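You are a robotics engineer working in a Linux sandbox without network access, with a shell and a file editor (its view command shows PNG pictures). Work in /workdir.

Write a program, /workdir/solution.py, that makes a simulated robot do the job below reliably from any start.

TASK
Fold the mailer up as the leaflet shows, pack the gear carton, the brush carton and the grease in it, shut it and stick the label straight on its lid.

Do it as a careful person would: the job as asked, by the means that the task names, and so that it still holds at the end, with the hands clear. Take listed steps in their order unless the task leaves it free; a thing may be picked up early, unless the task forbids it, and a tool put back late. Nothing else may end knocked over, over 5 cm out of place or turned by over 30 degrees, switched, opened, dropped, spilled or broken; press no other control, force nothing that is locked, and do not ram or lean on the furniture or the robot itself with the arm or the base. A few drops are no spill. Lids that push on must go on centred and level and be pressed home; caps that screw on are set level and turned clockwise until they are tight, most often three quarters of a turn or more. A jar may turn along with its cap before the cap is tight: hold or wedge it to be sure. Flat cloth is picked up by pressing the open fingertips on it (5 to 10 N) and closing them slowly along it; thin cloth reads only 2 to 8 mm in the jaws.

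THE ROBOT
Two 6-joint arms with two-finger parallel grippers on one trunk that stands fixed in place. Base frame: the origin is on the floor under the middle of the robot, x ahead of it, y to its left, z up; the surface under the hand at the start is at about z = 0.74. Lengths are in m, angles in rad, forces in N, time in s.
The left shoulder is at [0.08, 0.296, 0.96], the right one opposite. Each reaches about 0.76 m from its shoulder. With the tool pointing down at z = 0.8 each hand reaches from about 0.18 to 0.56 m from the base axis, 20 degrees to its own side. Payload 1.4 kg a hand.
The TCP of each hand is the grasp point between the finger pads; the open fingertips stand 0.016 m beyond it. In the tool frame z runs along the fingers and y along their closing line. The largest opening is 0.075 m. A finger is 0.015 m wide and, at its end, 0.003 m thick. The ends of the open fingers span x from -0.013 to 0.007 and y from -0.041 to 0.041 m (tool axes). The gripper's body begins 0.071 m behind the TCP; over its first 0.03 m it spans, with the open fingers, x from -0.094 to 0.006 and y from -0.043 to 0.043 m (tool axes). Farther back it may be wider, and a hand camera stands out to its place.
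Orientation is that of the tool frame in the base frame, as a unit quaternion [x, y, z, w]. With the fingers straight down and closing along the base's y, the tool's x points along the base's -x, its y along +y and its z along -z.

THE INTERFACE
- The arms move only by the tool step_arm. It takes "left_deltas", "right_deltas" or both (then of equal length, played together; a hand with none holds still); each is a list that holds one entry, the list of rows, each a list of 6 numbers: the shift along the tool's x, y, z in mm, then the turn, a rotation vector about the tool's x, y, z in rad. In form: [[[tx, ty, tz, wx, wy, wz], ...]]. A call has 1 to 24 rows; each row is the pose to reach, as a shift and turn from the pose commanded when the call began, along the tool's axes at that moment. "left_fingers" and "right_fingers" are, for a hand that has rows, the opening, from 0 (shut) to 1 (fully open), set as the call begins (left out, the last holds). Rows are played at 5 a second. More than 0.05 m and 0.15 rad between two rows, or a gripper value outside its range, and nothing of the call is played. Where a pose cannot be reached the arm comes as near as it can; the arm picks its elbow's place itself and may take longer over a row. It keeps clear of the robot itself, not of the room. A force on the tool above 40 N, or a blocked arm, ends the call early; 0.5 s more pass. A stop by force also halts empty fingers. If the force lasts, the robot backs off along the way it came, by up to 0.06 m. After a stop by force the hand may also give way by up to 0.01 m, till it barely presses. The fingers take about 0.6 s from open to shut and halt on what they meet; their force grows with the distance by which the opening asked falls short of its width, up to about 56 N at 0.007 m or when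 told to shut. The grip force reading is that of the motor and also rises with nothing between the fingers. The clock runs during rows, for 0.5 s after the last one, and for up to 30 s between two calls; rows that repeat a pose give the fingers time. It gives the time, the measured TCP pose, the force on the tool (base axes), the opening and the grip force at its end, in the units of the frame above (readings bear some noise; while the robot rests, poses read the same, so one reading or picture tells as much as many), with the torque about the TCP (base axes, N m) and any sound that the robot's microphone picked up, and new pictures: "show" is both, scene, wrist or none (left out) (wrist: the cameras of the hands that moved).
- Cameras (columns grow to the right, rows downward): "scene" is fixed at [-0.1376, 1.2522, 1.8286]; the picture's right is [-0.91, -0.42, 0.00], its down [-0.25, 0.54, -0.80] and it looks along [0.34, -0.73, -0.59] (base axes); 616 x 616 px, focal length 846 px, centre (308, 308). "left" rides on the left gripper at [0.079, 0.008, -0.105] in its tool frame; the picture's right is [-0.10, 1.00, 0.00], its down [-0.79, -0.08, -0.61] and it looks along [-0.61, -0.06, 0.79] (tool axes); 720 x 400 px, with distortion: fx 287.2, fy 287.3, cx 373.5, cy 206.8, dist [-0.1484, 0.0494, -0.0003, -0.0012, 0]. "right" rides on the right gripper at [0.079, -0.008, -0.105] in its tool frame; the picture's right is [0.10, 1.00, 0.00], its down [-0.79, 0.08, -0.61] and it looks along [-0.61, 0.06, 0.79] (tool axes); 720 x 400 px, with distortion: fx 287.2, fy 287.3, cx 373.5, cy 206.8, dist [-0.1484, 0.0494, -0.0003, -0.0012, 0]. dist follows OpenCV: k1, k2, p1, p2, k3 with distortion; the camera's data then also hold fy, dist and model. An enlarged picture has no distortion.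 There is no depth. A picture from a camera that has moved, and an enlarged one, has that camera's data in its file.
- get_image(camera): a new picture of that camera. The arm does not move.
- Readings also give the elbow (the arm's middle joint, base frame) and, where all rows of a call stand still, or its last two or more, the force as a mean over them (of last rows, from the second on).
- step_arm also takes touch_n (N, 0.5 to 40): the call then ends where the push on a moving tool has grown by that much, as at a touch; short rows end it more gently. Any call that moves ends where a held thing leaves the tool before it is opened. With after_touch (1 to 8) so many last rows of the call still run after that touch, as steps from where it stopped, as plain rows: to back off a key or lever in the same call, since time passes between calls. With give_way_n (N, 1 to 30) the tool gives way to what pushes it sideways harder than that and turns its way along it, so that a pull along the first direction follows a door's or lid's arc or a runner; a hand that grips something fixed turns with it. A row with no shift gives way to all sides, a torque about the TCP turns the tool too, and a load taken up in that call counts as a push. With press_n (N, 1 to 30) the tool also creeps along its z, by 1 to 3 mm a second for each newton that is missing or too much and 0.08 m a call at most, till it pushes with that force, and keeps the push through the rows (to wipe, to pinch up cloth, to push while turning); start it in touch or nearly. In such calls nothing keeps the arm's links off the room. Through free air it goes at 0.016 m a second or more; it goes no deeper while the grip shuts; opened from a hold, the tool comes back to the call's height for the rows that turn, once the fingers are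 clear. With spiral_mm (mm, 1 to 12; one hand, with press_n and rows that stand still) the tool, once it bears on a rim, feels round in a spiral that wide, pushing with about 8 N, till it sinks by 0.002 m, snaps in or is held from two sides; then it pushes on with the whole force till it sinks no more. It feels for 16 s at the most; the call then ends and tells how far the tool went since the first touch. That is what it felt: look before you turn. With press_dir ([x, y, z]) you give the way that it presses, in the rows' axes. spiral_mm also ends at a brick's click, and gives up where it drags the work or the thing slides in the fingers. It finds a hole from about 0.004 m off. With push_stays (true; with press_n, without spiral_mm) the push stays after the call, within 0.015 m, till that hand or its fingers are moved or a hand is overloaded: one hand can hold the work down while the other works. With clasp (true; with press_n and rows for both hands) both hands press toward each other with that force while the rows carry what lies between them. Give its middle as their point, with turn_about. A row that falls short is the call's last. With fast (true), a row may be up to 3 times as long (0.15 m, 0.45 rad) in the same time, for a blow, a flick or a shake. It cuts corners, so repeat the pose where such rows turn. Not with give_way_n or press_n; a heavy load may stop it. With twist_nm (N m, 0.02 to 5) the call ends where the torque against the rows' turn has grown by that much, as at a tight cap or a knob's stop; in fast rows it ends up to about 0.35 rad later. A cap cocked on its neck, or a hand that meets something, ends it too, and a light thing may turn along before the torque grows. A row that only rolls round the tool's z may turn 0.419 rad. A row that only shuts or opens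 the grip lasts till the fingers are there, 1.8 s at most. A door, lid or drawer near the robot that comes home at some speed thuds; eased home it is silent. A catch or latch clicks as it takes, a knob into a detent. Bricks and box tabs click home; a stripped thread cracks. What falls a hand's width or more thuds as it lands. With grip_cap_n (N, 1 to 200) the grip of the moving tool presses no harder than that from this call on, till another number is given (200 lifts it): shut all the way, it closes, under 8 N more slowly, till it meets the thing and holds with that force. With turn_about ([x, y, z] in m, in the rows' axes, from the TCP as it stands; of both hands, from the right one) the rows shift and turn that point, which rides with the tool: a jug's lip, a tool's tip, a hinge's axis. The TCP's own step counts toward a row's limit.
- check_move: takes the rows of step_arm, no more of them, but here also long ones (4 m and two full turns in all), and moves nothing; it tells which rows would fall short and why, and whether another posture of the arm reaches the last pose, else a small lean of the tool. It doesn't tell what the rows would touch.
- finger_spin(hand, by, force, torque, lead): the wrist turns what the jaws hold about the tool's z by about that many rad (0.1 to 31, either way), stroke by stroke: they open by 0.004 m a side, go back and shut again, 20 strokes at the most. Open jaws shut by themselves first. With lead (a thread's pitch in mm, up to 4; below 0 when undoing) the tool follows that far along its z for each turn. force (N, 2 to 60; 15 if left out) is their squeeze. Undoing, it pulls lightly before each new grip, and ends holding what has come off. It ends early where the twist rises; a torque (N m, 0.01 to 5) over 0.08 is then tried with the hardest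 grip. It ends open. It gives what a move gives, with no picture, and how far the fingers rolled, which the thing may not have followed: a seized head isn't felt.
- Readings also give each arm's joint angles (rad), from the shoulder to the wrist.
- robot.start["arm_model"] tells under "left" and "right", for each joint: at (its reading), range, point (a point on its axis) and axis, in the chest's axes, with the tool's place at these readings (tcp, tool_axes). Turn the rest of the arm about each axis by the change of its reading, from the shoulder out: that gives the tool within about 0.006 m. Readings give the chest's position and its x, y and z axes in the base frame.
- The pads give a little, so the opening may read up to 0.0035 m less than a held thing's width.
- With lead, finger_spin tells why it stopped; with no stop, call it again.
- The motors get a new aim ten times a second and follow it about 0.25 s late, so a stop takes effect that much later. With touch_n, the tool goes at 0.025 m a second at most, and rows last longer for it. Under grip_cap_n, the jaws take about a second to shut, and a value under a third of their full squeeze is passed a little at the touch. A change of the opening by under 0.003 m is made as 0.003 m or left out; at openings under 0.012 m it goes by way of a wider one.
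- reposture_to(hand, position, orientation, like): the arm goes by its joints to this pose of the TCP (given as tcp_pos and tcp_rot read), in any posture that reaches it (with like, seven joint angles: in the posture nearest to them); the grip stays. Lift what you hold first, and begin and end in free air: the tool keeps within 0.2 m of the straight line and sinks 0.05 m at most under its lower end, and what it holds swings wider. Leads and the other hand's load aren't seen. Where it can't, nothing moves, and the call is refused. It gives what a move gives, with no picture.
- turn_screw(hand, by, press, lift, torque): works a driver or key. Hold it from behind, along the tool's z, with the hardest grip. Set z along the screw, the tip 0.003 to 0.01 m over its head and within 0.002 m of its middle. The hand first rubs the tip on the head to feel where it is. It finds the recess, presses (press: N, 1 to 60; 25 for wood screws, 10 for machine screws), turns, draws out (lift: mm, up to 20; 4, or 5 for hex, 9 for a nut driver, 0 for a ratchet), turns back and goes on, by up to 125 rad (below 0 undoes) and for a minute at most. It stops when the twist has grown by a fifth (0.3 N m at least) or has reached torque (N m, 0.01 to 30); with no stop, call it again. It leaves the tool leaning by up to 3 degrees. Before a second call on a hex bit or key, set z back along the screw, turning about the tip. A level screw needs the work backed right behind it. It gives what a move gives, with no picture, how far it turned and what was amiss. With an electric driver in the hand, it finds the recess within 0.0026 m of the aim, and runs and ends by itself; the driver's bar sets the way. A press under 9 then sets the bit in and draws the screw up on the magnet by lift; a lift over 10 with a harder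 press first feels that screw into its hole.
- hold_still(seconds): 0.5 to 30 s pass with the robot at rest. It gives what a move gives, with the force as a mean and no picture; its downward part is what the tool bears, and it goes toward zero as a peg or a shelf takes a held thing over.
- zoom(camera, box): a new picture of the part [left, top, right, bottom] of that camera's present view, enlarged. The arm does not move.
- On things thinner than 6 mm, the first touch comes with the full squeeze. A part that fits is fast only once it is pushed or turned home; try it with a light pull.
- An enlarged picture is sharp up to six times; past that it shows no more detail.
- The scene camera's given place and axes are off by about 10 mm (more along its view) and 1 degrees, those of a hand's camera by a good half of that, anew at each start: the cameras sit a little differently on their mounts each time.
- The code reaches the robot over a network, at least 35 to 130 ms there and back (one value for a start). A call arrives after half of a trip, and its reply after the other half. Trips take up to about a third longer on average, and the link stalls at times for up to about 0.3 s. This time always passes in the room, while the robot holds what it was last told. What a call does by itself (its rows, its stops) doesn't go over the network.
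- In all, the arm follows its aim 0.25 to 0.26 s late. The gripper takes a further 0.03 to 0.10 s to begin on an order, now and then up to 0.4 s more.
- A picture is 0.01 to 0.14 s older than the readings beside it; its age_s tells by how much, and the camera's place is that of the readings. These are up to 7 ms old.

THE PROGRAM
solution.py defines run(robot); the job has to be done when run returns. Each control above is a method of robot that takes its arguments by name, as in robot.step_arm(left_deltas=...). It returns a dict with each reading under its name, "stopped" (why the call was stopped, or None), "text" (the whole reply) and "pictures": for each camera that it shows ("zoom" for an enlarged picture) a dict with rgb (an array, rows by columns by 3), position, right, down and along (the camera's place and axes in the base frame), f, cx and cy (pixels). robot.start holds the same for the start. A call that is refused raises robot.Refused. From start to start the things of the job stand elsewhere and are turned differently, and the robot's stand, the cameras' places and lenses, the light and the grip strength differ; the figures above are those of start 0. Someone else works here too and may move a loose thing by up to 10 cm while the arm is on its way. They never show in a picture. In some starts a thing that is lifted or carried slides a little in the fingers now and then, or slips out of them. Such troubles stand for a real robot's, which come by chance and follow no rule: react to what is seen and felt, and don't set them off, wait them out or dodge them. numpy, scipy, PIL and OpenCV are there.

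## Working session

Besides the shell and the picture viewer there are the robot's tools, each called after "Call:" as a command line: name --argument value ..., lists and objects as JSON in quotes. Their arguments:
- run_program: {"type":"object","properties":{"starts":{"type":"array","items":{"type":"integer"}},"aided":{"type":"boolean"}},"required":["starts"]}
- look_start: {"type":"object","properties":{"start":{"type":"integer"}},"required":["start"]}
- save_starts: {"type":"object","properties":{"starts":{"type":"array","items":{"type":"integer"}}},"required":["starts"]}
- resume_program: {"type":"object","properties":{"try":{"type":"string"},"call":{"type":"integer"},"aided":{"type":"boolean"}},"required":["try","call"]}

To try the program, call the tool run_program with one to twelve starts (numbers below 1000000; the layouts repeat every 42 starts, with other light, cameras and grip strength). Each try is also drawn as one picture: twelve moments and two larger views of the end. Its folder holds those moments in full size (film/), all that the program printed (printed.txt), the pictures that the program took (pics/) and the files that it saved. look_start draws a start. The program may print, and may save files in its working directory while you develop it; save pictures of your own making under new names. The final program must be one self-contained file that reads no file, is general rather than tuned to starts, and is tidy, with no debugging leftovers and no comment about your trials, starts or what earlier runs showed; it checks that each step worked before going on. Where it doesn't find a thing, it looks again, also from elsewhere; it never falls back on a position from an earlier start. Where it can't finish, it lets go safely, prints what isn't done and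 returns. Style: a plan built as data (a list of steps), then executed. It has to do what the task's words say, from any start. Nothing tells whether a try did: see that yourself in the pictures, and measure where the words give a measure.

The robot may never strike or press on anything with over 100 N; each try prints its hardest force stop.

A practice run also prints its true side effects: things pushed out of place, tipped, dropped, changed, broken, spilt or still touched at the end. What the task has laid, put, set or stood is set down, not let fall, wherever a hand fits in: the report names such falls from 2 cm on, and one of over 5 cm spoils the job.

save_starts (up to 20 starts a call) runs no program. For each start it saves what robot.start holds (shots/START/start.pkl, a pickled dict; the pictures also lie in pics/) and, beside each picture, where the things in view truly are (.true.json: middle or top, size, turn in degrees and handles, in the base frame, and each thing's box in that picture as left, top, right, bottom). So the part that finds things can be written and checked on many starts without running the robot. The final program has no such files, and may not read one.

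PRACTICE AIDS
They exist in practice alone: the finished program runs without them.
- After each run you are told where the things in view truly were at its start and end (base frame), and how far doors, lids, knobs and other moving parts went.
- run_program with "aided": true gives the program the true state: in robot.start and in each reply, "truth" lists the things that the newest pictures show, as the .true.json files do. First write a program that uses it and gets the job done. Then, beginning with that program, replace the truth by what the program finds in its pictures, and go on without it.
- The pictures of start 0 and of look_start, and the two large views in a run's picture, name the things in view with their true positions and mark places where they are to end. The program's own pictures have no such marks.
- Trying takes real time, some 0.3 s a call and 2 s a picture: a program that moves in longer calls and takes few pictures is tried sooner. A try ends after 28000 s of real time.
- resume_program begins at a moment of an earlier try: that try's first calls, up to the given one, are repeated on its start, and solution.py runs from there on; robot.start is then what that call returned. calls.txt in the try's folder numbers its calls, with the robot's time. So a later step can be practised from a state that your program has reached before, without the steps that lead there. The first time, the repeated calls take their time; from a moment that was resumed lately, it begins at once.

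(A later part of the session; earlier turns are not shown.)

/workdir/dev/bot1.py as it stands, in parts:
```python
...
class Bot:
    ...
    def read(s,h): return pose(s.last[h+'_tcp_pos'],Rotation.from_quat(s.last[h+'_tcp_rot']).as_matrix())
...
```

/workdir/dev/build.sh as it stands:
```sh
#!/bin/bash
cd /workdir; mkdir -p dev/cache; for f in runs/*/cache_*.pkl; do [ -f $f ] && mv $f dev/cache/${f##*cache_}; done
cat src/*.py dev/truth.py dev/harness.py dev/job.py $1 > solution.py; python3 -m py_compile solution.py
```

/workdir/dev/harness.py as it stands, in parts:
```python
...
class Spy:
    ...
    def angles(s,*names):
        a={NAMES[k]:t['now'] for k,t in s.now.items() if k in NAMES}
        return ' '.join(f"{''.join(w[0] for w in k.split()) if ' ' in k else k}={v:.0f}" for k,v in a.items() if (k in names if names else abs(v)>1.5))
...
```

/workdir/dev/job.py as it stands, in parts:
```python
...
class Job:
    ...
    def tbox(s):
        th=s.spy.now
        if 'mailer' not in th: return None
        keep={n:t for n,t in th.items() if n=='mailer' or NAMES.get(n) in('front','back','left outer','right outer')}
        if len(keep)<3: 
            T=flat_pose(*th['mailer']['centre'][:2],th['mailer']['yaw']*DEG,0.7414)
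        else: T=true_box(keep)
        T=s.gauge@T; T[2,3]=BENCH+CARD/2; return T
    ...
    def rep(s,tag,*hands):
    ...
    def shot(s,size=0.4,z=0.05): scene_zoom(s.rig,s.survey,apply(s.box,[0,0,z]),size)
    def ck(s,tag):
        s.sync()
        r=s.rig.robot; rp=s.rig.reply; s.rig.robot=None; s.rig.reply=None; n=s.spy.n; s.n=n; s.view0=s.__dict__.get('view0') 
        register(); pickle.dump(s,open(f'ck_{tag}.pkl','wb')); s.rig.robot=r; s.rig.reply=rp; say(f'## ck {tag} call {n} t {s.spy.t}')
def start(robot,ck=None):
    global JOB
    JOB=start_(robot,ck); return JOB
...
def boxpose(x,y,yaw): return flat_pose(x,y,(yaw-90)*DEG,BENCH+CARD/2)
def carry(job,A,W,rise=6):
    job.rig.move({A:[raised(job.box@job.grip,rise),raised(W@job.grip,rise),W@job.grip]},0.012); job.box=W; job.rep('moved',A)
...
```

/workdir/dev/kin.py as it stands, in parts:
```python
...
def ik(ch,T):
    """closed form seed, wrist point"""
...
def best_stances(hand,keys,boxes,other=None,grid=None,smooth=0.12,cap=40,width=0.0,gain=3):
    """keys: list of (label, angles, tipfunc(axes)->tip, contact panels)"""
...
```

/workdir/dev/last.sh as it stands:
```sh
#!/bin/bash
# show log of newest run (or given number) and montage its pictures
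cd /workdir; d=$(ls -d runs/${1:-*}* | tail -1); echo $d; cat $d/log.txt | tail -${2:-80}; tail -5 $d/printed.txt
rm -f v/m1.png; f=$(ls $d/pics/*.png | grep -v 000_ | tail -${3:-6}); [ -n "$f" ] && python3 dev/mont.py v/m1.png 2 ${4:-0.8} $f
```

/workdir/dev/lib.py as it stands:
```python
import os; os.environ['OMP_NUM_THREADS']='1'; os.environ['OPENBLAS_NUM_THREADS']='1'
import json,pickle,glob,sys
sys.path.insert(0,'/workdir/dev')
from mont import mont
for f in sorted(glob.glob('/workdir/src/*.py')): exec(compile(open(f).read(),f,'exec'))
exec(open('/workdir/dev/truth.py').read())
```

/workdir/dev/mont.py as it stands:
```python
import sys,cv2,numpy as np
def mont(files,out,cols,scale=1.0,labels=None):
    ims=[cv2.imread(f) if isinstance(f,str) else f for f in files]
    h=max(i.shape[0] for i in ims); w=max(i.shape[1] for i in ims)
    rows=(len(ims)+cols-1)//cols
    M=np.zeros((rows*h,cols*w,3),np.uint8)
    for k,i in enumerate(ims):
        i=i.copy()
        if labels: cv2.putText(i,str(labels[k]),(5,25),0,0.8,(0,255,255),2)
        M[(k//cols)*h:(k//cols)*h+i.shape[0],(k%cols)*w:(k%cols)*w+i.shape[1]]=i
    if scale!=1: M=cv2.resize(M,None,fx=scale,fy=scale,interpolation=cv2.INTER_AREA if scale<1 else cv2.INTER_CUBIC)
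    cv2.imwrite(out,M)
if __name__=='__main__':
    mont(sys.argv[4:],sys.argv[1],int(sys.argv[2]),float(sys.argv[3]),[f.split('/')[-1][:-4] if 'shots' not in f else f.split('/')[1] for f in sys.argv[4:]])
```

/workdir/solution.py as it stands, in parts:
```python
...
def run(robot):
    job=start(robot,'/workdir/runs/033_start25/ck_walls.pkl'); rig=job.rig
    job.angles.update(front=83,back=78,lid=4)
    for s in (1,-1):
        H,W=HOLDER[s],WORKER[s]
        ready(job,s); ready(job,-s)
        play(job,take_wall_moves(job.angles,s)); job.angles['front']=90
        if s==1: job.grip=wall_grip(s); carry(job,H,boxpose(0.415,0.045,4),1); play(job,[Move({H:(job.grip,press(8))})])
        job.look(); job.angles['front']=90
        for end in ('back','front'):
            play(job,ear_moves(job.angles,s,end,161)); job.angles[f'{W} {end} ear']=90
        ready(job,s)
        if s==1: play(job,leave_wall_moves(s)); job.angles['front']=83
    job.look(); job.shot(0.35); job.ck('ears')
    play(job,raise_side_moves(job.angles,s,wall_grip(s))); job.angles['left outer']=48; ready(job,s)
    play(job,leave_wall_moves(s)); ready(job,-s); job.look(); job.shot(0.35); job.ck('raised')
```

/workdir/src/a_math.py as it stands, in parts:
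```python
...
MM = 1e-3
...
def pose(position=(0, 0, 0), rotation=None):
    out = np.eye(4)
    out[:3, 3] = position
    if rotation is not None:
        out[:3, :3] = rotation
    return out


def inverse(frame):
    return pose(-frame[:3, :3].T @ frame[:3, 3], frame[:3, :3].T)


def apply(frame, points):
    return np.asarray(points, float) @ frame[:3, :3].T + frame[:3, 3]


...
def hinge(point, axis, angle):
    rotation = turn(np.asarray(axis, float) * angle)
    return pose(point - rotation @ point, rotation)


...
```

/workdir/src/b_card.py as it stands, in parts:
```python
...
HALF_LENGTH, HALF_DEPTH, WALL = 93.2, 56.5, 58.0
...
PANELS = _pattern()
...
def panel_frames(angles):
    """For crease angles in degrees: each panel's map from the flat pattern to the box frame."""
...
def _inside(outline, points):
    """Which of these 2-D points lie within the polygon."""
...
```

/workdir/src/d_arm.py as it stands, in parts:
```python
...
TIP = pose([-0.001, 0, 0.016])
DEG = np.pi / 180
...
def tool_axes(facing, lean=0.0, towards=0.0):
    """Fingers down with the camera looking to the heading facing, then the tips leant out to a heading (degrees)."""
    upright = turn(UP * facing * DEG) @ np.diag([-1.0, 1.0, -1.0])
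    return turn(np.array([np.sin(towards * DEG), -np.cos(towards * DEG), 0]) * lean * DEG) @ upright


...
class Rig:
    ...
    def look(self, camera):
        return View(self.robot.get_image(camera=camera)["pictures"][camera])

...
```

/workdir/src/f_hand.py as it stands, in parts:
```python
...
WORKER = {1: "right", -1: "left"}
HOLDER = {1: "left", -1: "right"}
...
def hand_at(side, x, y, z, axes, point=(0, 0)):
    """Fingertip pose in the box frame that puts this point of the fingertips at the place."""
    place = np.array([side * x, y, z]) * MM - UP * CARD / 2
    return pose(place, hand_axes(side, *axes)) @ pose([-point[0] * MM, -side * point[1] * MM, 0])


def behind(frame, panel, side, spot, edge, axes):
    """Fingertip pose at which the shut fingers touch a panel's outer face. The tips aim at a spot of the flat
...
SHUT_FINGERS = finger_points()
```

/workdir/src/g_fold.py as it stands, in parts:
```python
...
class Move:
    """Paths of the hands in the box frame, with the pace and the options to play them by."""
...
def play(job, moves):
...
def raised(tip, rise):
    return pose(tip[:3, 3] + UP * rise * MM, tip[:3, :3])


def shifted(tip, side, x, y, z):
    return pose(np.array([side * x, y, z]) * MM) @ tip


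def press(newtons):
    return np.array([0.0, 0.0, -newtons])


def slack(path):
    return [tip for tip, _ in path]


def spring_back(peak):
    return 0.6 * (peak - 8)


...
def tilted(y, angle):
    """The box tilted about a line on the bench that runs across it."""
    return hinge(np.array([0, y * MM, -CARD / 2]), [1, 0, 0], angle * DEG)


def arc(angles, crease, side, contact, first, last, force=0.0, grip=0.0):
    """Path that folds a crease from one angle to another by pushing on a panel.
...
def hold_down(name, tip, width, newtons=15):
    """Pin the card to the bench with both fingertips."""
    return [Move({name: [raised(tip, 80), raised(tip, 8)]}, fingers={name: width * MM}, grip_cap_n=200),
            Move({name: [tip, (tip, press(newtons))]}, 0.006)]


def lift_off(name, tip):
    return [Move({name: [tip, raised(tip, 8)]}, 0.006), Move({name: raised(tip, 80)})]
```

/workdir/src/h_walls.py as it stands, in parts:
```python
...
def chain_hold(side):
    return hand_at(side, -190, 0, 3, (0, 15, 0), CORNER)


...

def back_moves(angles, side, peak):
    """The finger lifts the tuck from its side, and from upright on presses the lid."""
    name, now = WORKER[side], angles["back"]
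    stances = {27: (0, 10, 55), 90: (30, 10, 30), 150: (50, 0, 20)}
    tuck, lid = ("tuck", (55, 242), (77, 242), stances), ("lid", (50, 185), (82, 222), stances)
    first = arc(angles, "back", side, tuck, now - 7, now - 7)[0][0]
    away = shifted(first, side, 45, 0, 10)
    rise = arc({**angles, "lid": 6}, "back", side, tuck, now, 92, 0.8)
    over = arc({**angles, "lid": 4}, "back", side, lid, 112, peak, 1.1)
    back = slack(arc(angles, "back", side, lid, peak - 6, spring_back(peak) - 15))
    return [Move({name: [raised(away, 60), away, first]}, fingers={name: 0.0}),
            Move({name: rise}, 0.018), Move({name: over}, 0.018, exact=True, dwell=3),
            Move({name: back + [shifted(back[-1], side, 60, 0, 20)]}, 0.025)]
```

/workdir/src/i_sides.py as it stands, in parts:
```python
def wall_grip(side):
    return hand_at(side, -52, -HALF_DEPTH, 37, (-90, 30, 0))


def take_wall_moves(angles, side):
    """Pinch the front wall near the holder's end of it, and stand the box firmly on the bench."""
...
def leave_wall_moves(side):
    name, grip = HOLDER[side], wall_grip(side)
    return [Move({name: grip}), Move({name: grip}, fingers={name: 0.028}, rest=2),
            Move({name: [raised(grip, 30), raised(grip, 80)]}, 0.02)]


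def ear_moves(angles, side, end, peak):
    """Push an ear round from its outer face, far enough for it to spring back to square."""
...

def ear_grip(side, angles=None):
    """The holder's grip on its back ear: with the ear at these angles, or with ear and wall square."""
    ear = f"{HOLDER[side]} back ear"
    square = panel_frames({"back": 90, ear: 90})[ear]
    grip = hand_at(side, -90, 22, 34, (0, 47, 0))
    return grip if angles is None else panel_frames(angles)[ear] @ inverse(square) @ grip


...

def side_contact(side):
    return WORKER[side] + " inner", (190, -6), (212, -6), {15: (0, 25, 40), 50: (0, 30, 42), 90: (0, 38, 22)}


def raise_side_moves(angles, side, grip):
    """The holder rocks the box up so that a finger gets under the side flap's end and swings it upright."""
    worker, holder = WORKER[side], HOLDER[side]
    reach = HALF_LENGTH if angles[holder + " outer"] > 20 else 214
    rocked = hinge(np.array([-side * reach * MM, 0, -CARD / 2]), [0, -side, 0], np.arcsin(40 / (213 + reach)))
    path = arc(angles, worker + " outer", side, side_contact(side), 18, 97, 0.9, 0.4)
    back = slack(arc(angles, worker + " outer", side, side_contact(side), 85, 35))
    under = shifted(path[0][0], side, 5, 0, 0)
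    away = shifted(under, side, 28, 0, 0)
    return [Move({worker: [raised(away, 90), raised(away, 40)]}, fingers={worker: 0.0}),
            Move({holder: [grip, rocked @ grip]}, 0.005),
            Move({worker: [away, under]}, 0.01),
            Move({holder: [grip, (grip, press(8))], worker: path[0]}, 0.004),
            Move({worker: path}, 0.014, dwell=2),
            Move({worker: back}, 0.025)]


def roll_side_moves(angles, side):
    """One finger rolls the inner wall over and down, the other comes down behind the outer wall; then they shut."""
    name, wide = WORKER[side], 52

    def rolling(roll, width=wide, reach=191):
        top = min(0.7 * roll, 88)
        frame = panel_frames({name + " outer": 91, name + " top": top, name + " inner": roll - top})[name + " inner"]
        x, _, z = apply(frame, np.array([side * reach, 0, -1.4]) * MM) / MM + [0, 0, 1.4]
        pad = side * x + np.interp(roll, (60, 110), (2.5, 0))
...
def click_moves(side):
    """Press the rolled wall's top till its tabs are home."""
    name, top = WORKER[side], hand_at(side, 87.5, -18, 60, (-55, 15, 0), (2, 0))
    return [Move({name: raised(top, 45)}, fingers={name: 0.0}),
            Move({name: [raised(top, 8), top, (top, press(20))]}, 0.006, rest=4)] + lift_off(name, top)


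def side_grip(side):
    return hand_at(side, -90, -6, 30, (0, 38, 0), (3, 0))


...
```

```bash
cd /workdir && tail -16 runs/033_start25/solution.py; head -18 runs/033_start25/log.txt | cut -c1-200
```

```text
        job=load(ck); job.spy=Spy(robot,job.n); job.rig.robot=job.spy; job.rig.reply=robot.start
        if getattr(robot,'fake',0)==2: robot.adopt(job.rig)
        return job
    job=Job(robot); job.survey.sv=View(robot.start['pictures']['scene']); return job

def run(robot):
    job=start(robot,'/workdir/runs/030_start25/ck_tilted.pkl'); rig=job.rig; s=1
    play(job,[Move({'left':raised(floor_hold(s),80)})])
    play(job,hold_down('left',floor_hold(s),44))
    play(job,[Move({'right':hand_at(s,120,-110,120,(90,30,-10))})])
    play(job,front_moves(job.angles,s,148)); job.angles['front']=85
    play(job,[Move({'right':hand_at(s,190,0,120,(30,20,0))})]); play(job,lift_off('left',floor_hold(s))); s=-1
    play(job,[Move({'left':hand_at(s,170,60,140,(40,10,30))})]); job.look(); job.rep('front'); job.ck('front')
    play(job,hold_down('right',chain_hold(s),36))
    play(job,back_moves(job.angles,s,146)); job.angles['back']=85
    play(job,[Move({'left':hand_at(s,200,-20,150,(-50,20,0))})]); rig.look('left'); job.rep('seen'); play(job,lift_off('right',chain_hold(s))); park(rig); job.look(); job.rep('walls'); job.ck('walls')
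. L [-26 29 86] m [1 0 1] F [0.3 0.1 -0.1] w 50 raw [1, 1] | box [0 0 0] 1 0 back=26 front=30
. L [-25 29 15] m [-1 0 -1] F [-0.2 0. -0.1] w 44 raw [0, 1] | box [0 0 0] 1 0 back=26 front=30
. L [-27 27 4] m [2 2 2] F [-0.9 -0.3 -13.9] w 44 raw [15, 2] | box [0 0 0] 0 0 back=26 front=30
. R [120 -112 120] m [0 2 -1] F [-0. 0.3 -0.4] w 75 raw [15, 1] | box [0 0 0] 0 0 back=26 front=30
. R [45 -113 10] m [0 0 0] F [-0.3 0.8 -1.1] w 0 raw [15, 1] | box [0 0 0] 0 0 back=26 front=30
. R [45 -96 25] m [0 -6 -5] F [0. 3. -0.5] w 0 raw [15, 4] | box [0 0 0] 0 0 front=46 back=26
. R [46 -90 32] m [-1 -2 1] F [0.8 2.1 1.9] w 0 raw [15, 4] | box [0 0 0] 1 0 front=55 back=26
. R [47 -74 44] m [-2 8 5] F [0.1 3.2 0.8] w 0 raw [16, 5] | box [0 0 0] 0 0 front=77 back=26
. R [46 -25 30] m [-1 14 -13] F [-1.7 4.1 -8.9] w 0 raw [15, 12] | box [0 0 0] 0 0 front=142 rfe=-17 back=26 lfe=-17
. R [46 -79 93] m [-1 -1 0] F [-0.1 -0.1 0.1] w 0 raw [15, 2] | box [0 0 0] 0 0 back=26 front=83 rfe=-4 lfe=-4
. R [191 0 122] m [-1 0 -2] F [-0.1 0.2 -0.7] w 0 raw [16, 2] | box [0 0 0] 0 0 back=26 front=83 lfe=-4 rfe=-4
. L [-26 28 14] m [0 1 0] F [0.2 0. -0.1] w 44 raw [2, 1] | box [0 0 0] 1 0 back=26 front=83 lfe=-4 rfe=-4
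. L [-27 28 84] m [2 1 2] F [-0.6 -0.2 0.8] w 44 raw [1, 2] | box [0 0 0] 1 0 back=26 front=83 lfe=-4 rfe=-4
. L [-168 60 140] m [-2 0 0] F [-0.6 0. 0.3] w 44 raw [3, 2] | box [0 0 0] 1 0 rfe=-4
front raw [3, 2] | box [0 0 0] 1 0 rfe=-4
## ck front call 39 t 87.1
. R [190 4 17] m [0 2 -4] F [-0. 0.2 -1.1] w 36 raw [1, 2] | box [0 0 0] 1 0 rfe=-4
. R [187 1 4] m [3 5 1] F [0.1 0. -14.9] w 36 raw [1, 17] | box [0 0 0] 1 0 rfe=-4
```

```bash
cd /workdir && python3 - <<'EOF'
s=open('src/h_walls.py').read()
a=s.index('def back_moves')
s=s[:a]+'''def back_moves(angles, side, peak):
    """The finger lifts the tuck from its side, slides down the lid and presses the wall."""
    name, now = WORKER[side], angles["back"]
    stances = {27: (0, 10, 55), 90: (30, 10, 30), 150: (50, 0, 20)}
    tuck = ("tuck", (55, 242), (77, 242), stances)
    wall = ("back", (50, 102), (50, 102), stances)
    first = arc(angles, "back", side, tuck, now - 7, now - 7)[0][0]
    away = shifted(first, side, 45, 0, 10)
    rise = arc({**angles, "lid": 6}, "back", side, tuck, now, 92, 0.8)
    over = [arc({**angles, "lid": 3}, "back", side, ("lid", (50, y), (82, 222), stances), angle, angle, force)[0]
            for y, angle, force in ((185, 112, 1.0), (170, 124, 1.1), (145, 130, 1.4), (120, 133, 2.0))]
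    over += arc(angles, "back", side, wall, 135, 135, 3.0) + arc(angles, "back", side, wall, peak, peak, 14)
    back = slack(arc(angles, "back", side, wall, peak - 6, 125))
    back += slack(arc(angles, "back", side, ("lid", (50, 185), (82, 222), stances), 112, spring_back(peak) - 15))
    return [Move({name: [raised(away, 60), away, first]}, fingers={name: 0.0}),
            Move({name: rise}, 0.018), Move({name: over[:-1]}, 0.014), Move({name: over[-1]}, 0.014, dwell=3),
            Move({name: back + [shifted(back[-1], side, 60, 0, 20)]}, 0.02)]
'''
open('src/h_walls.py','w').write(s)

s=open('src/i_sides.py').read()
a=s.index('def ear_grip'); b=s.index('def side_contact')
s=s[:a]+'''def square_back_moves(angles, side):
    """Folding the ears leaves the back wall leaning; a push on the lid's wing stands it up again."""
    name = WORKER[side]
    contact = (name + " wing", (112, 180), (130, 180), {60: (20, 10, 40), 95: (30, 10, 35)})
    path = arc({**angles, "lid": 6, name + " wing": 6}, "back", side, contact, angles["back"], 93, 0.8)
    first = slack(arc(angles, "back", side, contact, angles["back"] - 8, angles["back"] - 8))[0]
    last = slack(arc(angles, "back", side, contact, 76, 76))[0]
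    return [Move({name: [shifted(first, side, 50, -40, 40), shifted(first, side, 45, 0, 10), first]}, fingers={name: 0.0}),
            Move({name: path}, 0.014, exact=True),
            Move({name: [last, shifted(last, side, 50, 0, 15)]}, 0.012)]


'''+s[b:]
a=s.index('def raise_side_moves'); b=s.index('def roll_side_moves')
s=s[:a]+'''def raise_side_moves(angles, side):
    """The holder tips the box back so that a finger gets under the side flap's end and swings it upright."""
    worker, holder, grip = WORKER[side], HOLDER[side], wall_grip(side)
    give = 0 if angles[holder + " inner"] > 45 else 12
    tipped = [tilted(HALF_DEPTH, -24 * share) @ hinge(np.array([0, -HALF_DEPTH * MM, 0]), [1, 0, 0], give * share * DEG) @ grip
              for share in (0, 0.5, 1)]
    path = arc(angles, worker + " outer", side, side_contact(side), 14, 97, 0.9, 0.4)
    back = slack(arc(angles, worker + " outer", side, side_contact(side), 85, 35))
    under = hand_at(side, 198, -26, 7, (0, 25, 42))
    away = shifted(under, side, 36, 0, 0)
    return [Move({worker: [raised(away, 100), raised(away, 50)]}, fingers={worker: 0.0}),
            Move({holder: tipped}, 0.006),
            Move({worker: [away, under]}, 0.01),
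            Move({holder: tipped[::-1] + [(grip, press(8))], worker: [under, raised(under, 5), path[0]]}, 0.005),
            Move({worker: path}, 0.014, dwell=2),
            Move({worker: back}, 0.025)]


'''+s[b:]
a=s.index('def side_grip')
s=s[:a].rstrip()+'\n'
s=s.replace("(190, -6), (212, -6)","(190, -10), (212, -10)")
open('src/i_sides.py','w').write(s)
EOF
cat > dev/e1.py <<'EOF'

def ready(job,s): play(job,[Move({WORKER[s]:hand_at(s,190,-40,140,(0,30,15))})])
def aim(job,h): return inverse(job.box)@job.rig.arms[h].aim
def run(robot):
    job=start(robot,'/workdir/runs/033_start25/ck_front.pkl'); rig=job.rig; s=-1
    job.angles.update(front=83,back=26)
    play(job,hold_down('right',chain_hold(s),36))
    play(job,back_moves(job.angles,s,150)); job.angles['back']=85; job.angles['lid']=3
    play(job,lift_off('right',chain_hold(s))); job.look(); job.rep('walls')
    for s in (1,-1):
        H,W=HOLDER[s],WORKER[s]
        ready(job,s); ready(job,-s)
        play(job,take_wall_moves(job.angles,s)); job.angles['front']=90
        if s==1: job.grip=wall_grip(s); carry(job,H,boxpose(0.43,0.04,2),1); play(job,[Move({H:(job.grip,press(8))})])
        job.look(); job.angles['front']=90
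        for end in ('back','front'):
            play(job,ear_moves(job.angles,s,end,161)); job.angles[f'{W} {end} ear']=90; job.angles['back']=72
        ready(job,s)
        if s==1: play(job,leave_wall_moves(s)); job.angles['front']=83
    job.look(); job.ck('ears')
    play(job,raise_side_moves(job.angles,s)); job.angles['left outer']=48; job.look(); job.ck('raised')
    play(job,square_back_moves(job.angles,s)); job.angles['back']=85; ready(job,s); job.look(); job.rep('squared'); job.shot(0.35); job.ck('squared')
EOF
dev/build.sh dev/e1.py && python3 dev/dry.py 25 1 | grep -v '^\. *$'
```

```text
. R:label feeder=-1 R:right inner=8
. R:label feeder=-5 R:right inner=0
. L:tuck=-1
. R:label feeder=-5 R:right inner=0
. R:label feeder=7
walls 
. L:front=-1
. L:front=-0
moved L:front=-1 L:left front ear=6
. L:front=-1
. R:label feeder=2 R:right back ear=7
. R:right back ear=-1 R:right wing=2 R:lid=6
. R:right wing=7
. R:right front ear=8
. R:right front ear=-1
. R:label feeder=3
. L:front=-1
. R:front=-1
. R:front=-0
. L:left back ear=6
. L:left back ear=-1
. L:left front ear=8
. L:brush carton=7 L:left front ear=-1
. L:brush carton=8
## ck ears call 87 t 125.89999999999999
. R:front=-1
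. L:left inner=1
. L:left inner=1 R:front=-1
. L:left inner=7
## ck raised call 94 t 144.29999999999998
Traceback (most recent call last):
  File "/workdir/dev/dry.py", line 67, in <module>
    try: G['run'](f)
         ~~~~~~~~^^^
  File "/workdir/solution.py", line 1240, in run
    play(job,square_back_moves(job.angles,s)); job.angles['back']=85; ready(job,s); job.look(); job.rep('squared'); job.shot(0.35); job.ck('squared')
    ~~~~^^^^^^^^^^^^^^^^^^^^^^^^^^^^^^^^^^^^^
  File "/workdir/solution.py", line 827, in play
    go(job, move.paths, move.pace, move.fingers, **move.options)
    ~~^^^^^^^^^^^^^^^^^^^^^^^^^^^^^^^^^^^^^^^^^^^^^^^^^^^^^^^^^^
  File "/workdir/solution.py", line 822, in go
    return job.rig.move({name: to_world(job, path) for name, path in paths.items()}, pace, fingers, **options)
           ~~~~~~~~~~~~^^^^^^^^^^^^^^^^^^^^^^^^^^^^^^^^^^^^^^^^^^^^^^^^^^^^^^^^^^^^^^^^^^^^^^^^^^^^^^^^^^^^^^^
  File "/workdir/solution.py", line 605, in move
    rows, brushes = self.rows(paths, pace), 4
                    ~~~~~~~~~^^^^^^^^^^^^^
  File "/workdir/solution.py", line 596, in rows
    raise Failed(f"the {name} hand can't reach {np.round(b[:3, 3], 3)}")
<run_path>.Failed: the left hand can't reach [0.55 0.21 0.86]
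```

```bash
cd /workdir && cat > dev/t12.py <<'EOF'
exec(open('/workdir/dev/kin.py').read())
import sys
base={'front':90,'lid':3,'right back ear':90,'right front ear':90,'right outer':48}
mode=sys.argv[1]
panel,spot,edge={'wing':('right wing',(115,178),(130,178)),'wall':('back',(80,104),(90,104))}[mode]
keys=[]
for a in (60,72,84,95):
    ang={**base,'back':a}
    def fn(ax,ang=ang):
        F=panel_frames(ang)[panel]
        t=behind(F,panel,1,spot,edge,ax)
        p=apply(inverse(F)@t,SHUT_FINGERS); d=np.where(_inside(PANELS[panel][3],p[:,:2]/MM),p[:,2],-1)
        ok=d.max()>-0.5 and SHUT_FINGERS[d.argmax(),2]>-0.024 and abs(apply(inverse(F),t[:3,3])[0]-spot[0]*MM)<0.006
        return t if ok else None
    keys.append((a,ang,fn,(panel,'right back ear') if mode=='wall' else (panel,)))
grid=[(f,p,r) for f in range(-75,121,15) for p in (-30,-15,0,15,30,45,55) for r in range(-30,61,15)]
best_stances('right',keys,[boxpose(0.42,0.04,-10),boxpose(0.44,-0.02,8)],('left',wall_grip(1)),grid)
EOF
export OMP_NUM_THREADS=1 OPENBLAS_NUM_THREADS=1; python3 dev/t12.py wing > /tmp/o1 & python3 dev/t12.py wall > /tmp/o2; wait; cat /tmp/o1 /tmp/o2
```

```text
60 (-75, -30, 45) 406 (best 40, n 25)
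72 (-75, -30, 45) 406 (best 40, n 38)
84 (-75, -30, 45) 406 (best 40, n 64)
95 (-75, -30, 45) 406 (best 40, n 93)
60 (45, 45, 60) 9rw (best 9, n 0)
72 (45, 45, 60) 15rw (best 15, n 0)
84 (45, 45, 60) 12ri (best 12, n 0)
95 (60, 45, 45) 13rw (best 13, n 0)
```

```bash
cd /workdir && cat >> dev/kin.py <<'EOF'
    lo=np.min(S,0); print('const:',' '.join(f"{grid[i]}:{lo[i]:.0f}".replace(', ',',') for i in np.argsort(-lo,kind='stable')[:30] if lo[i]>=20))
EOF
python3 dev/t12.py wing | tail -1
```

```text
const: (-75,-30,45):40 (-60,-30,45):40 (-60,-30,60):40 (-45,-15,60):40 (-30,0,60):40 (-15,0,60):40 (-15,15,60):40 (0,15,45):40 (0,15,60):40 (15,30,45):40 (15,30,60):40 (30,45,30):40 (30,45,45):40 (30,45,60):40 (45,45,30):40 (45,55,15):40 (45,55,30):40 (45,55,45):40 (45,55,60):40 (60,45,15):40 (60,55,15):40 (60,55,30):40 (90,55,-15):40 (0,30,60):32 (-75,-30,60):32
```

```bash
cd /workdir && sed -i 's/contact = (name + " wing", (112, 180), (130, 180), {60: (20, 10, 40), 95: (30, 10, 35)})/contact = (name + " wing", (115, 178), (130, 178), {0: (10, 25, 48)})/' src/i_sides.py && dev/build.sh dev/e1.py && python3 dev/dry.py 25 1 | grep -v '^\. *$' | tail -12
```

```text
. R:front=-1
. L:left inner=1
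. L:left inner=1 R:front=-1
. L:left inner=7
## ck raised call 94 t 144.29999999999998
. L:left inner=1
. L:left wing=-1
. L:left wing=-1
squared 
## ck squared call 99 t 153.7

dry ok: calls 53 pics 1 t 154
```

```bash
cd /workdir && python3 - <<'EOF'
s=open('src/i_sides.py').read()
s=s.replace("            Move({worker: back}, 0.025)]","            Move({worker: back + [shifted(back[-1], side, 15, 0, 60)]}, 0.025)]")
s=s.replace("[shifted(first, side, 50, -40, 40), shifted(first, side, 45, 0, 10), first]","[shifted(first, side, 60, -50, 30), shifted(first, side, 45, 0, 15), first]")
open('src/i_sides.py','w').write(s)
EOF
dev/build.sh dev/e1.py && python3 dev/dry.py 25 1 | grep -v '^\. *$' | tail -9
```

```text
. L:left inner=1 R:front=-1
. L:left inner=7
## ck raised call 94 t 144.89999999999998
. L:left wing=-1
. L:left wing=-1
squared 
## ck squared call 99 t 153.89999999999998

dry ok: calls 53 pics 1 t 154
```

Call:
resume_program --try "runs/033_start25" --call 39 --aided true

```text
start 25: the program ran to its end; ended at 272 s after 71 calls; force stops 0; side effects: sp box front is still touched; picture: runs/046_start25/film.png
truly, at the start (base frame, m): mailer middle [0.378, 0.029, 0.741], turned -98.0 degrees; gear carton middle [0.332, 0.429, 0.75], turned 99.0 degrees; mailer inside top [0.382, 0.028, 0.743], turned -98.0 degrees; brush carton middle [0.478, 0.304, 0.749], turned 145.0 degrees; grease middle [0.57, 0.261, 0.75], turned 3.0 degrees; label middle [0.486, -0.283, 0.815], turned -114.0 degrees; label feeder middle [0.525, -0.3, 0.777], turned -114.0 degrees; mailer right inner wall middle [0.351, -0.156, 0.741], turned to 0.0 degrees (shut 90.0, open 0.0); mailer right wall top middle [0.356, -0.124, 0.741], turned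 to 0.0 degrees (shut 90.0, open 0.0); mailer right outer wall middle [0.361, -0.092, 0.741], turned to -0.0 degrees (shut 90.0, open 0.0); mailer right front ear middle [0.278, -0.072, 0.741], turned to -0.0 degrees (shut 90.0, open 0.0); mailer right back ear middle [0.445, -0.097, 0.741], turned to 0.0 degrees (shut 90.0, open 0.0); mailer left inner wall middle [0.405, 0.214, 0.741], turned to 0.0 degrees (shut 90.0, open 0.0); mailer right lid wing middle [0.532, -0.098, 0.741], turned to 0.0 degrees (shut 90.0, open 0.0)
truly, at the end (base frame, m): mailer middle [0.43, 0.03, 0.741], turned -89.0 degrees; gear carton middle [0.332, 0.429, 0.75], turned 99.0 degrees; mailer inside top [0.434, 0.03, 0.743], turned -89.0 degrees; brush carton middle [0.478, 0.304, 0.749], turned 145.0 degrees; grease middle [0.57, 0.261, 0.75], turned 3.0 degrees; label middle [0.486, -0.283, 0.815], turned -114.0 degrees; mailer right front ear middle [0.399, -0.061, 0.77], turned to 90.6 degrees (shut 90.0, open 0.0); mailer front wall middle [0.373, 0.029, 0.77], turned to 88.6 degrees (shut 90.0, open 0.0); mailer right outer wall middle [0.432, -0.093, 0.742], turned to 0.4 degrees (shut 90.0, open 0.0); mailer right back ear middle [0.466, -0.061, 0.771], turned to 85.6 degrees (shut 90.0, open 0.0); mailer left inner wall middle [0.427, 0.186, 0.811], turned to 1.4 degrees (shut 90.0, open 0.0); mailer right wall top middle [0.433, -0.125, 0.742], turned to -0.3 degrees (shut 90.0, open 0.0); mailer left wall top middle [0.428, 0.165, 0.787], turned to 1.4 degrees (shut 90.0, open 0.0); mailer back wall middle [0.489, 0.031, 0.771], turned to 85.8 degrees (shut 90.0, open 0.0); mailer right lid wing middle [0.495, -0.072, 0.855], turned to 0.3 degrees (shut 90.0, open 0.0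); mailer right inner wall middle [0.434, -0.157, 0.742], turned to 0.3 degrees (shut 90.0, open 0.0)
truly, parts that move: mailer right inner wall turns from 90 (shut) to 0 (open) degrees: 0 at the start, 0 to 0.5 on the way, 0.3 at the end; mailer right wall top turns from 90 (shut) to 0 (open) degrees: 0 at the start, -0.4 to 0.2 on the way, -0.3 at the end; mailer right outer wall turns from 90 (shut) to 0 (open) degrees: -0 at the start, -0 to 2.6 on the way, 0.4 at the end; mailer right front ear turns from 90 (shut) to 0 (open) degrees: -0 at the start, -16.8 to 164.3 on the way, 90.6 at the end; mailer right back ear turns from 90 (shut) to 0 (open) degrees: 0 at the start, -29.7 to 154 on the way, 85.6 at the end; mailer left inner wall turns from 90 (shut) to 0 (open) degrees: 0 at the start, 0 to 5.8 on the way, 1.4 at the end; mailer right lid wing turns from 90 (shut) to 0 (open) degrees: 0 at the start, 0 to 0.3 on the way, 0.3 at the end; mailer left front ear turns from 90 (shut) to 0 (open) degrees: -0 at the start, -16.8 to 164.9 on the way, 93 at the end
```

```bash
cd /workdir && dev/last.sh "" 70 2 0.8 | cut -c1-200 | sed -n '1,12p;40,70p'
```

```text
runs/046_start25
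. R [189 4 15] m [1 2 -2] F [-0. -0.1 -0.2] w 35.9 0 raw [1, 1] | box [0 0 1] 1 0 rfe=-4
. R [186 0 4] m [4 6 0] F [0.1 -0. -14.8] w 35.9 0 raw [0, 16] | box [0 0 1] 1 0 rfe=-4
. L [-61 241 45] m [-1 -3 -2] F [0.5 0.3 0. ] w 0.0 41 raw [11, 17] | box [0 0 1] 1 0 rfe=-4
. L [-58 46 184] m [3 -2 2] F [0.5 -0.9 -0. ] w 0.0 42 raw [3, 16] | box [0 0 1] 6 3 ro=3 rfe=-4 lid=8
. L [-51 12 48] m [1 16 -11] F [1.1 -0.4 -5.4] w 0.0 41 raw [8, 17] | box [0 0 0] 0 0 lid=5 back=137 lbe=-2 rbe=-2 rfe=-4
. L [-49 0 34] m [-1 19 -7] F [-0.3 -5.2 -13.5] w 0.0 42 raw [13, 18] | box [0 0 0] 0 0 back=149 lbe=-30 lid=8 front=83 rbe=-30
. L [-129 121 158] m [-1 0 1] F [-0.3 0.1 0.1] w 0.0 41 raw [1, 17] | box [0 0 1] 1 0 rfe=-4 rbe=-12 lbe=-12
. R [187 4 10] m [3 1 3] F [0.2 0.1 0.5] w 35.9 0 raw [1, 1] | box [0 0 1] 1 0 rfe=-4 rbe=-12 lbe=-12
. R [188 5 85] m [2 1 -1] F [0.1 0.3 -0.6] w 35.9 0 raw [1, 2] | box [0 0 1] 1 0 rfe=-4 rbe=-12 lbe=-12
walls raw [1, 2] | box [0 0 0] 1 0 rfe=-4 rbe=-12 lbe=-12
. R [191 -41 140] m [-1 1 0] F [0.1 0.1 -0.4] w 35.9 0 raw [1, 3] | box [0 0 0] 1 0 rfe=-4 lbe=-12
. L [-53 -38 22] m [1 4 1] F [0.3 -0.7 0.3] w 0.0 42 raw [1, 8] | box [0 1 0] 0 0 lfe=162 rfe=91 front=90 lbe=89 rbe=86 back=67
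. L [-133 -3 76] m [-1 -1 2] F [-0.6 -0.3 0.8] w 0.0 41 raw [2, 9] | box [0 1 0] 0 0 rfe=91 front=90 lfe=93 lbe=89 rbe=86
. L [-190 -39 141] m [0 -1 -1] F [0.2 -0.1 -0. ] w 0.0 42 raw [3, 9] | box [0 1 0] 0 0 rfe=91 front=90 rbe=86 back=67 lfe=93
## ck ears call 96 t 239.6
. L [-233 -26 57] m [-1 0 0] F [-0.8 -0.6 0.8] w 0.0 42 raw [1, 9] | box [0 0 0] 0 0 rfe=91 front=90 rbe=86 back=67
. R [52 -40 82] m [0 1 0] F [0.2 0. 0. ] w 2.7 54 raw [1, 2] | box [1 4 0] 24 24 rfe=91 front=78 rbe=86 back=68
. L [-199 -26 5] m [1 0 2] F [-0.4 -0.5 0.7] w 0.0 41 raw [2, 2] | box [1 4 0] 24 24 rfe=91 front=78 rbe=86 lfe=93 back=68
. R [53 -51 38] m [-1 -6 -1] F [-0.1 -0.8 -7.7] w 2.7 54 L [-203 -13 11] m [-1 3 2] F [0.2 0.4 1.1] w 0.0 41 raw [2, 7] | box [4 8 -1] 0 0 rfe=91 li=4 front=89 lt=5 lo=8 rbe=86 lfe=93 back=69
. L [-85 -8 100] m [-2 -2 -2] F [0.6 -0.5 0.3] w 0.0 41 raw [2, 8] | box [4 8 -1] 0 0 li=6 rfe=91 lt=7 front=89 lfe=93 lo=90 lbe=90 rbe=86
. L [-202 -8 115] m [1 -2 0] F [0.5 0.6 -0.8] w 0.0 42 raw [4, 8] | box [4 8 -1] 0 0 rfe=91 front=89 rbe=86 back=69 lo=47
## ck raised call 104 t 262.3
. L [-117 134 98] m [-1 0 -1] F [-0.1 -0.1 -0. ] w 0.0 41 raw [0, 7] | box [0 0 0] 0 0 rfe=91 front=89 rbe=86 lbe=89 back=69
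. L [-118 52 122] m [0 -1 2] F [0.1 -0.4 0.2] w 0.0 41 raw [3, 7] | box [0 0 0] 3 2 lw=5 rfe=91 front=91 rbe=86 lbe=89 lo=47
. L [-169 104 132] m [2 0 -2] F [0.8 0.3 -0.6] w 0.0 42 raw [2, 8] | box [0 0 0] 0 0 rfe=91 front=89 rbe=86 back=86
. L [-189 -41 141] m [-1 1 -1] F [0.4 0.7 -0.8] w 0.0 42 raw [2, 8] | box [0 0 0] 0 0 rfe=91 front=89 rbe=86 back=86
squared raw [2, 8] | box [0 0 0] 0 0 rfe=91 front=89 rbe=86 back=86
## ck squared call 110 t 272.0
```

```bash
cd /workdir && python3 - <<'EOF'
s=open('src/i_sides.py').read()
s=s.replace("""            Move({holder: tipped[::-1] + [(grip, press(8))], worker: [under, raised(under, 5), path[0]]}, 0.005),
""","""            Move({holder: [tipped[2], tipped[1], raised(grip, 2)], worker: [under, raised(under, 5), path[0]]}, 0.005),
            Move({holder: (grip, press(8))}),
""")
open('src/i_sides.py','w').write(s)
EOF
cat > dev/e1.py <<'EOF'

def ready(job,s): play(job,[Move({WORKER[s]:hand_at(s,190,-40,140,(0,30,15))})])
def aim(job,h): return inverse(job.box)@job.rig.arms[h].aim
def reseat(job,s):
    H=HOLDER[s]; play(job,[Move({H:(wall_grip(s),press(8))})])
def run(robot):
    job=start(robot,'/workdir/runs/046_start25/ck_squared.pkl'); rig=job.rig; s=-1
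    job.angles.update({'front':90,'back':86,'left outer':47})
    for s in (-1,1):
        H,W=HOLDER[s],WORKER[s]
        if s==1:
            play(job,take_wall_moves(job.angles,s)); job.look(); job.ck('taken')
            play(job,raise_side_moves(job.angles,s)); job.angles['right outer']=47; job.look()
        play(job,roll_side_moves(job.angles,s)); job.angles.update({W+' outer':90,W+' top':90,W+' inner':90})
        play(job,leave_wall_moves(s)); ready(job,-s)
        play(job,click_moves(s)); ready(job,s); job.look(); job.shot(0.3); job.ck(W)
EOF
dev/build.sh dev/e1.py && python3 dev/dry.py 25 1 | grep -v '^\. *$' | tail -40
```

```text
. L:left inner=-1
. L:left front ear=9 L:left back ear=9
. L:front=8 L:left front ear=7 L:left back ear=7 L:left outer=3
. L:floor=8 L:front=5 L:left front ear=5 L:left back ear=5 L:left outer=2
. L:floor=8 L:front=5 L:left front ear=4 L:left back ear=4 L:left outer=2
. L:floor=8 L:front=5 L:left front ear=3 L:left back ear=6 L:left outer=2
. L:floor=8 L:front=5 L:left front ear=-1 L:left back ear=3 L:left outer=6
. L:floor=9 L:front=6 L:left outer=-1
. L:left outer=9
. L:left outer=1 L:left top=-1 L:left inner=-0 L:left front ear=7
. L:left front ear=7 L:left outer=1 L:left top=-1 L:left inner=-0
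## ck left call 133 t 42.2
. L:left top=9 L:left inner=9
. L:front=-1 L:left top=9 L:left inner=9
. L:front=-1 L:left top=9 L:left inner=9
## ck taken call 137 t 50.800000000000004
. L:front=-1 L:left top=9 L:left inner=9 L:tuck=-1 L:lid=8
. R:label feeder=-5 R:right inner=-0
. L:lid=8 L:tuck=-1 L:front=-1 R:label feeder=-5 R:right inner=-0
. L:front=-1 L:left top=9 L:left inner=9
. R:label feeder=-4 R:right inner=6
. R:label feeder=8
. R:label feeder=8 R:right inner=-1
. R:right front ear=7 R:right back ear=7
. R:front=8 R:right front ear=6 R:right back ear=5 R:right outer=3
. R:floor=8 R:front=6 R:right front ear=4 R:right back ear=4 R:right outer=1
. R:floor=8 R:front=6 R:right front ear=3 R:right back ear=3 R:right outer=1
. R:floor=8 R:front=6 R:right front ear=5 R:right back ear=4 R:right outer=1
. R:floor=8 R:front=5 R:right front ear=-1 R:right back ear=4 R:right outer=5
. R:floor=9 R:front=7 R:right outer=-1
. R:right outer=8
. L:front=-1 L:left top=9 L:left inner=9
. L:left top=9 L:left inner=9
. R:right outer=1 R:right top=-1 R:right inner=-1 R:right front ear=7
. R:right front ear=7 R:right outer=1 R:right top=-1 R:right inner=-1
. joint r=14
## ck right call 168 t 112.30000000000003

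dry ok: calls 55 pics 2 t 112
```

```bash
cd /workdir && sed -i "s/play(job,take_wall_moves(job.angles,s)); job.look(); job.ck('taken')/play(job,take_wall_moves(job.angles,s)); job.grip=wall_grip(s); carry(job,H,boxpose(0.43,0.10,-3),1); reseat(job,s); job.look(); job.ck('taken')/" dev/e1.py && dev/build.sh dev/e1.py && python3 dev/dry.py 25 1 | grep -E 'feeder|carton|grease|joint|body|arms|dry|Fail'
```

```text
. joint r=5
. joint r=7 R:right outer=1 R:right top=-1 R:right inner=-1 R:right front ear=7
. joint r=19 R:right front ear=7 R:right outer=1 R:right top=-1 R:right inner=-1Traceback (most recent call last):
  File "/workdir/dev/dry.py", line 67, in <module>
    try: G['run'](f)
         ~~~~~~~~^^^
  File "/workdir/solution.py", line 1235, in run
    play(job,click_moves(s)); ready(job,s); job.look(); job.shot(0.3); job.ck(W)
    ~~~~^^^^^^^^^^^^^^^^^^^^
  File "/workdir/solution.py", line 827, in play
    go(job, move.paths, move.pace, move.fingers, **move.options)
    ~~^^^^^^^^^^^^^^^^^^^^^^^^^^^^^^^^^^^^^^^^^^^^^^^^^^^^^^^^^^
  File "/workdir/solution.py", line 822, in go
    return job.rig.move({name: to_world(job, path) for name, path in paths.items()}, pace, fingers, **options)
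           ~~~~~~~~~~~~^^^^^^^^^^^^^^^^^^^^^^^^^^^^^^^^^^^^^^^^^^^^^^^^^^^^^^^^^^^^^^^^^^^^^^^^^^^^^^^^^^^^^^^
  File "/workdir/solution.py", line 605, in move
    rows, brushes = self.rows(paths, pace), 4
                    ~~~~~~~~~^^^^^^^^^^^^^
  File "/workdir/solution.py", line 596, in rows
    raise Failed(f"the {name} hand can't reach {np.round(b[:3, 3], 3)}")
<run_path>.Failed: the right hand can't reach [0.41 0.01 0.88]
```

```bash
cd /workdir && python3 - <<'EOF'
s=open('src/i_sides.py').read()
s=s.replace("hand_at(side, 87.5, -18, 60, (-55, 15, 0), (2, 0))","hand_at(side, 88.5, -6, 60, (90, 8, 0), (1, 0))")
s=s.replace("return [Move({name: raised(top, 45)}, fingers={name: 0.0}),","return [Move({name: raised(top, 45)}, fingers={name: 0.024}),")
open('src/i_sides.py','w').write(s)
EOF
dev/build.sh dev/e1.py && python3 dev/dry.py 25 1 | grep -E 'feeder|carton|grease|joint|body|arms|dry|Fail|wing|lid'
```

```text
. L:front=-1 L:left top=9 L:left inner=9 L:tuck=-1 L:lid=8
. L:lid=8 L:tuck=-1 L:front=-1 R:right inner=-0
. joint r=13
. joint r=16 R:right outer=-1 R:right top=-1 R:right inner=-1 R:right front ear=8Traceback (most recent call last):
  File "/workdir/dev/dry.py", line 67, in <module>
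    try: G['run'](f)
         ~~~~~~~~^^^
  File "/workdir/solution.py", line 1235, in run
    play(job,click_moves(s)); ready(job,s); job.look(); job.shot(0.3); job.ck(W)
    ~~~~^^^^^^^^^^^^^^^^^^^^
  File "/workdir/solution.py", line 827, in play
    go(job, move.paths, move.pace, move.fingers, **move.options)
    ~~^^^^^^^^^^^^^^^^^^^^^^^^^^^^^^^^^^^^^^^^^^^^^^^^^^^^^^^^^^
  File "/workdir/solution.py", line 822, in go
    return job.rig.move({name: to_world(job, path) for name, path in paths.items()}, pace, fingers, **options)
           ~~~~~~~~~~~~^^^^^^^^^^^^^^^^^^^^^^^^^^^^^^^^^^^^^^^^^^^^^^^^^^^^^^^^^^^^^^^^^^^^^^^^^^^^^^^^^^^^^^^
  File "/workdir/solution.py", line 605, in move
    rows, brushes = self.rows(paths, pace), 4
                    ~~~~~~~~~^^^^^^^^^^^^^
  File "/workdir/solution.py", line 596, in rows
    raise Failed(f"the {name} hand can't reach {np.round(b[:3, 3], 3)}")
<run_path>.Failed: the right hand can't reach [0.42 0.01 0.88]
```

```bash
cd /workdir && cat > dev/t13.py <<'EOF'
exec(open('/workdir/dev/kin.py').read())
a=arms['right']; print(a.chain.low,a.chain.high,a.chain.point[0])
for rel in (0,90,180):
  print('facing rel',rel,' rows: z; cols: r=0.25..0.6; entry min outward lean')
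  for z in (0.75,0.80,0.85,0.90,0.95):
    row=[]
    for r in np.arange(0.25,0.66,0.05):
        best='--'
        for lean in range(-45,80,5):
            T=pose([0.08+r*np.cos(0.7),-0.296+r*np.sin(0.7),z],tool_axes(40+rel*0.6 if rel==180 else 40+rel,lean,40))
            q,m=ik(a.chain,T@inverse(TIP))
            if q is not None and m>0.1: best=lean;break
        row.append(f'{best:>4}')
    print(z,*row)
EOF
python3 dev/t13.py
```

```text
[-2.58 -1.54  0.03 -1.54  0.03 -2.06] [3.02 2.06 3.05 1.54 3.11 2.06] [ 0.06 -0.3   0.92]
facing rel 0  rows: z; cols: r=0.25..0.6; entry min outward lean
0.75  -40  -30  -20  -10   -5   10   20   30   45
0.8  -35  -25  -15  -10    0   10   20   30   45
0.85  -25  -20  -10   -5    5   15   25   35   45
0.9  -20  -10   -5    0   10   15   25   40   50
0.95   -5   -5    0    5   15   20   30   40   50
facing rel 90  rows: z; cols: r=0.25..0.6; entry min outward lean
0.75  -40  -35  -25  -20  -10    0   10   20   35
0.8  -35  -30  -20  -15   -5    0   10   25   35
0.85  -30  -20  -15  -10   -5    5   15   25   35
0.9  -20  -15  -10   -5    0   10   20   30   40
0.95  -10   -5    0    5   10   15   20   35   45
facing rel 180  rows: z; cols: r=0.25..0.6; entry min outward lean
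0.75  -40  -35  -25  -20  -10   -5    5   20   30
0.8  -35  -30  -25  -15  -10    0   10   20   30
0.85  -30  -25  -15  -10   -5    0   10   20   35
0.9  -20  -15  -10   -5    0    5   15   25   35
0.95  -10   -5    0    0    5   10   20   30   40
```

```bash
cd /workdir && python3 - <<'EOF'
s=open('src/i_sides.py').read()
s=s.replace("hand_at(side, 88.5, -6, 60, (90, 8, 0), (1, 0))","hand_at(side, 88.5, 0, 60, (90, 12, -12), (3, 0))")
s=s.replace("return [Move({name: raised(top, 45)}, fingers={name: 0.024}),","return [Move({name: raised(top, 45)}, fingers={name: 0.0}),")
s=s.replace("0.006, rest=4)] + lift_off(name, top)","0.006, rest=4)] + lift_off(name, top, 45)")
open('src/i_sides.py','w').write(s)
s=open('src/g_fold.py').read()
s=s.replace("def lift_off(name, tip):","def lift_off(name, tip, rise=80):").replace("Move({name: raised(tip, 80)})]","Move({name: raised(tip, rise)})]")
open('src/g_fold.py','w').write(s)
EOF
dev/build.sh dev/e1.py && python3 dev/dry.py 25 1 | grep -E 'feeder|carton|grease|joint|body|arms|dry|Fail|wing|lid'
```

```text
. L:front=-1 L:left top=9 L:left inner=9 L:tuck=-1 L:lid=8
. L:lid=8 L:tuck=-1 L:front=-1 R:right inner=-0
dry ok: calls 57 pics 2 t 121
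```

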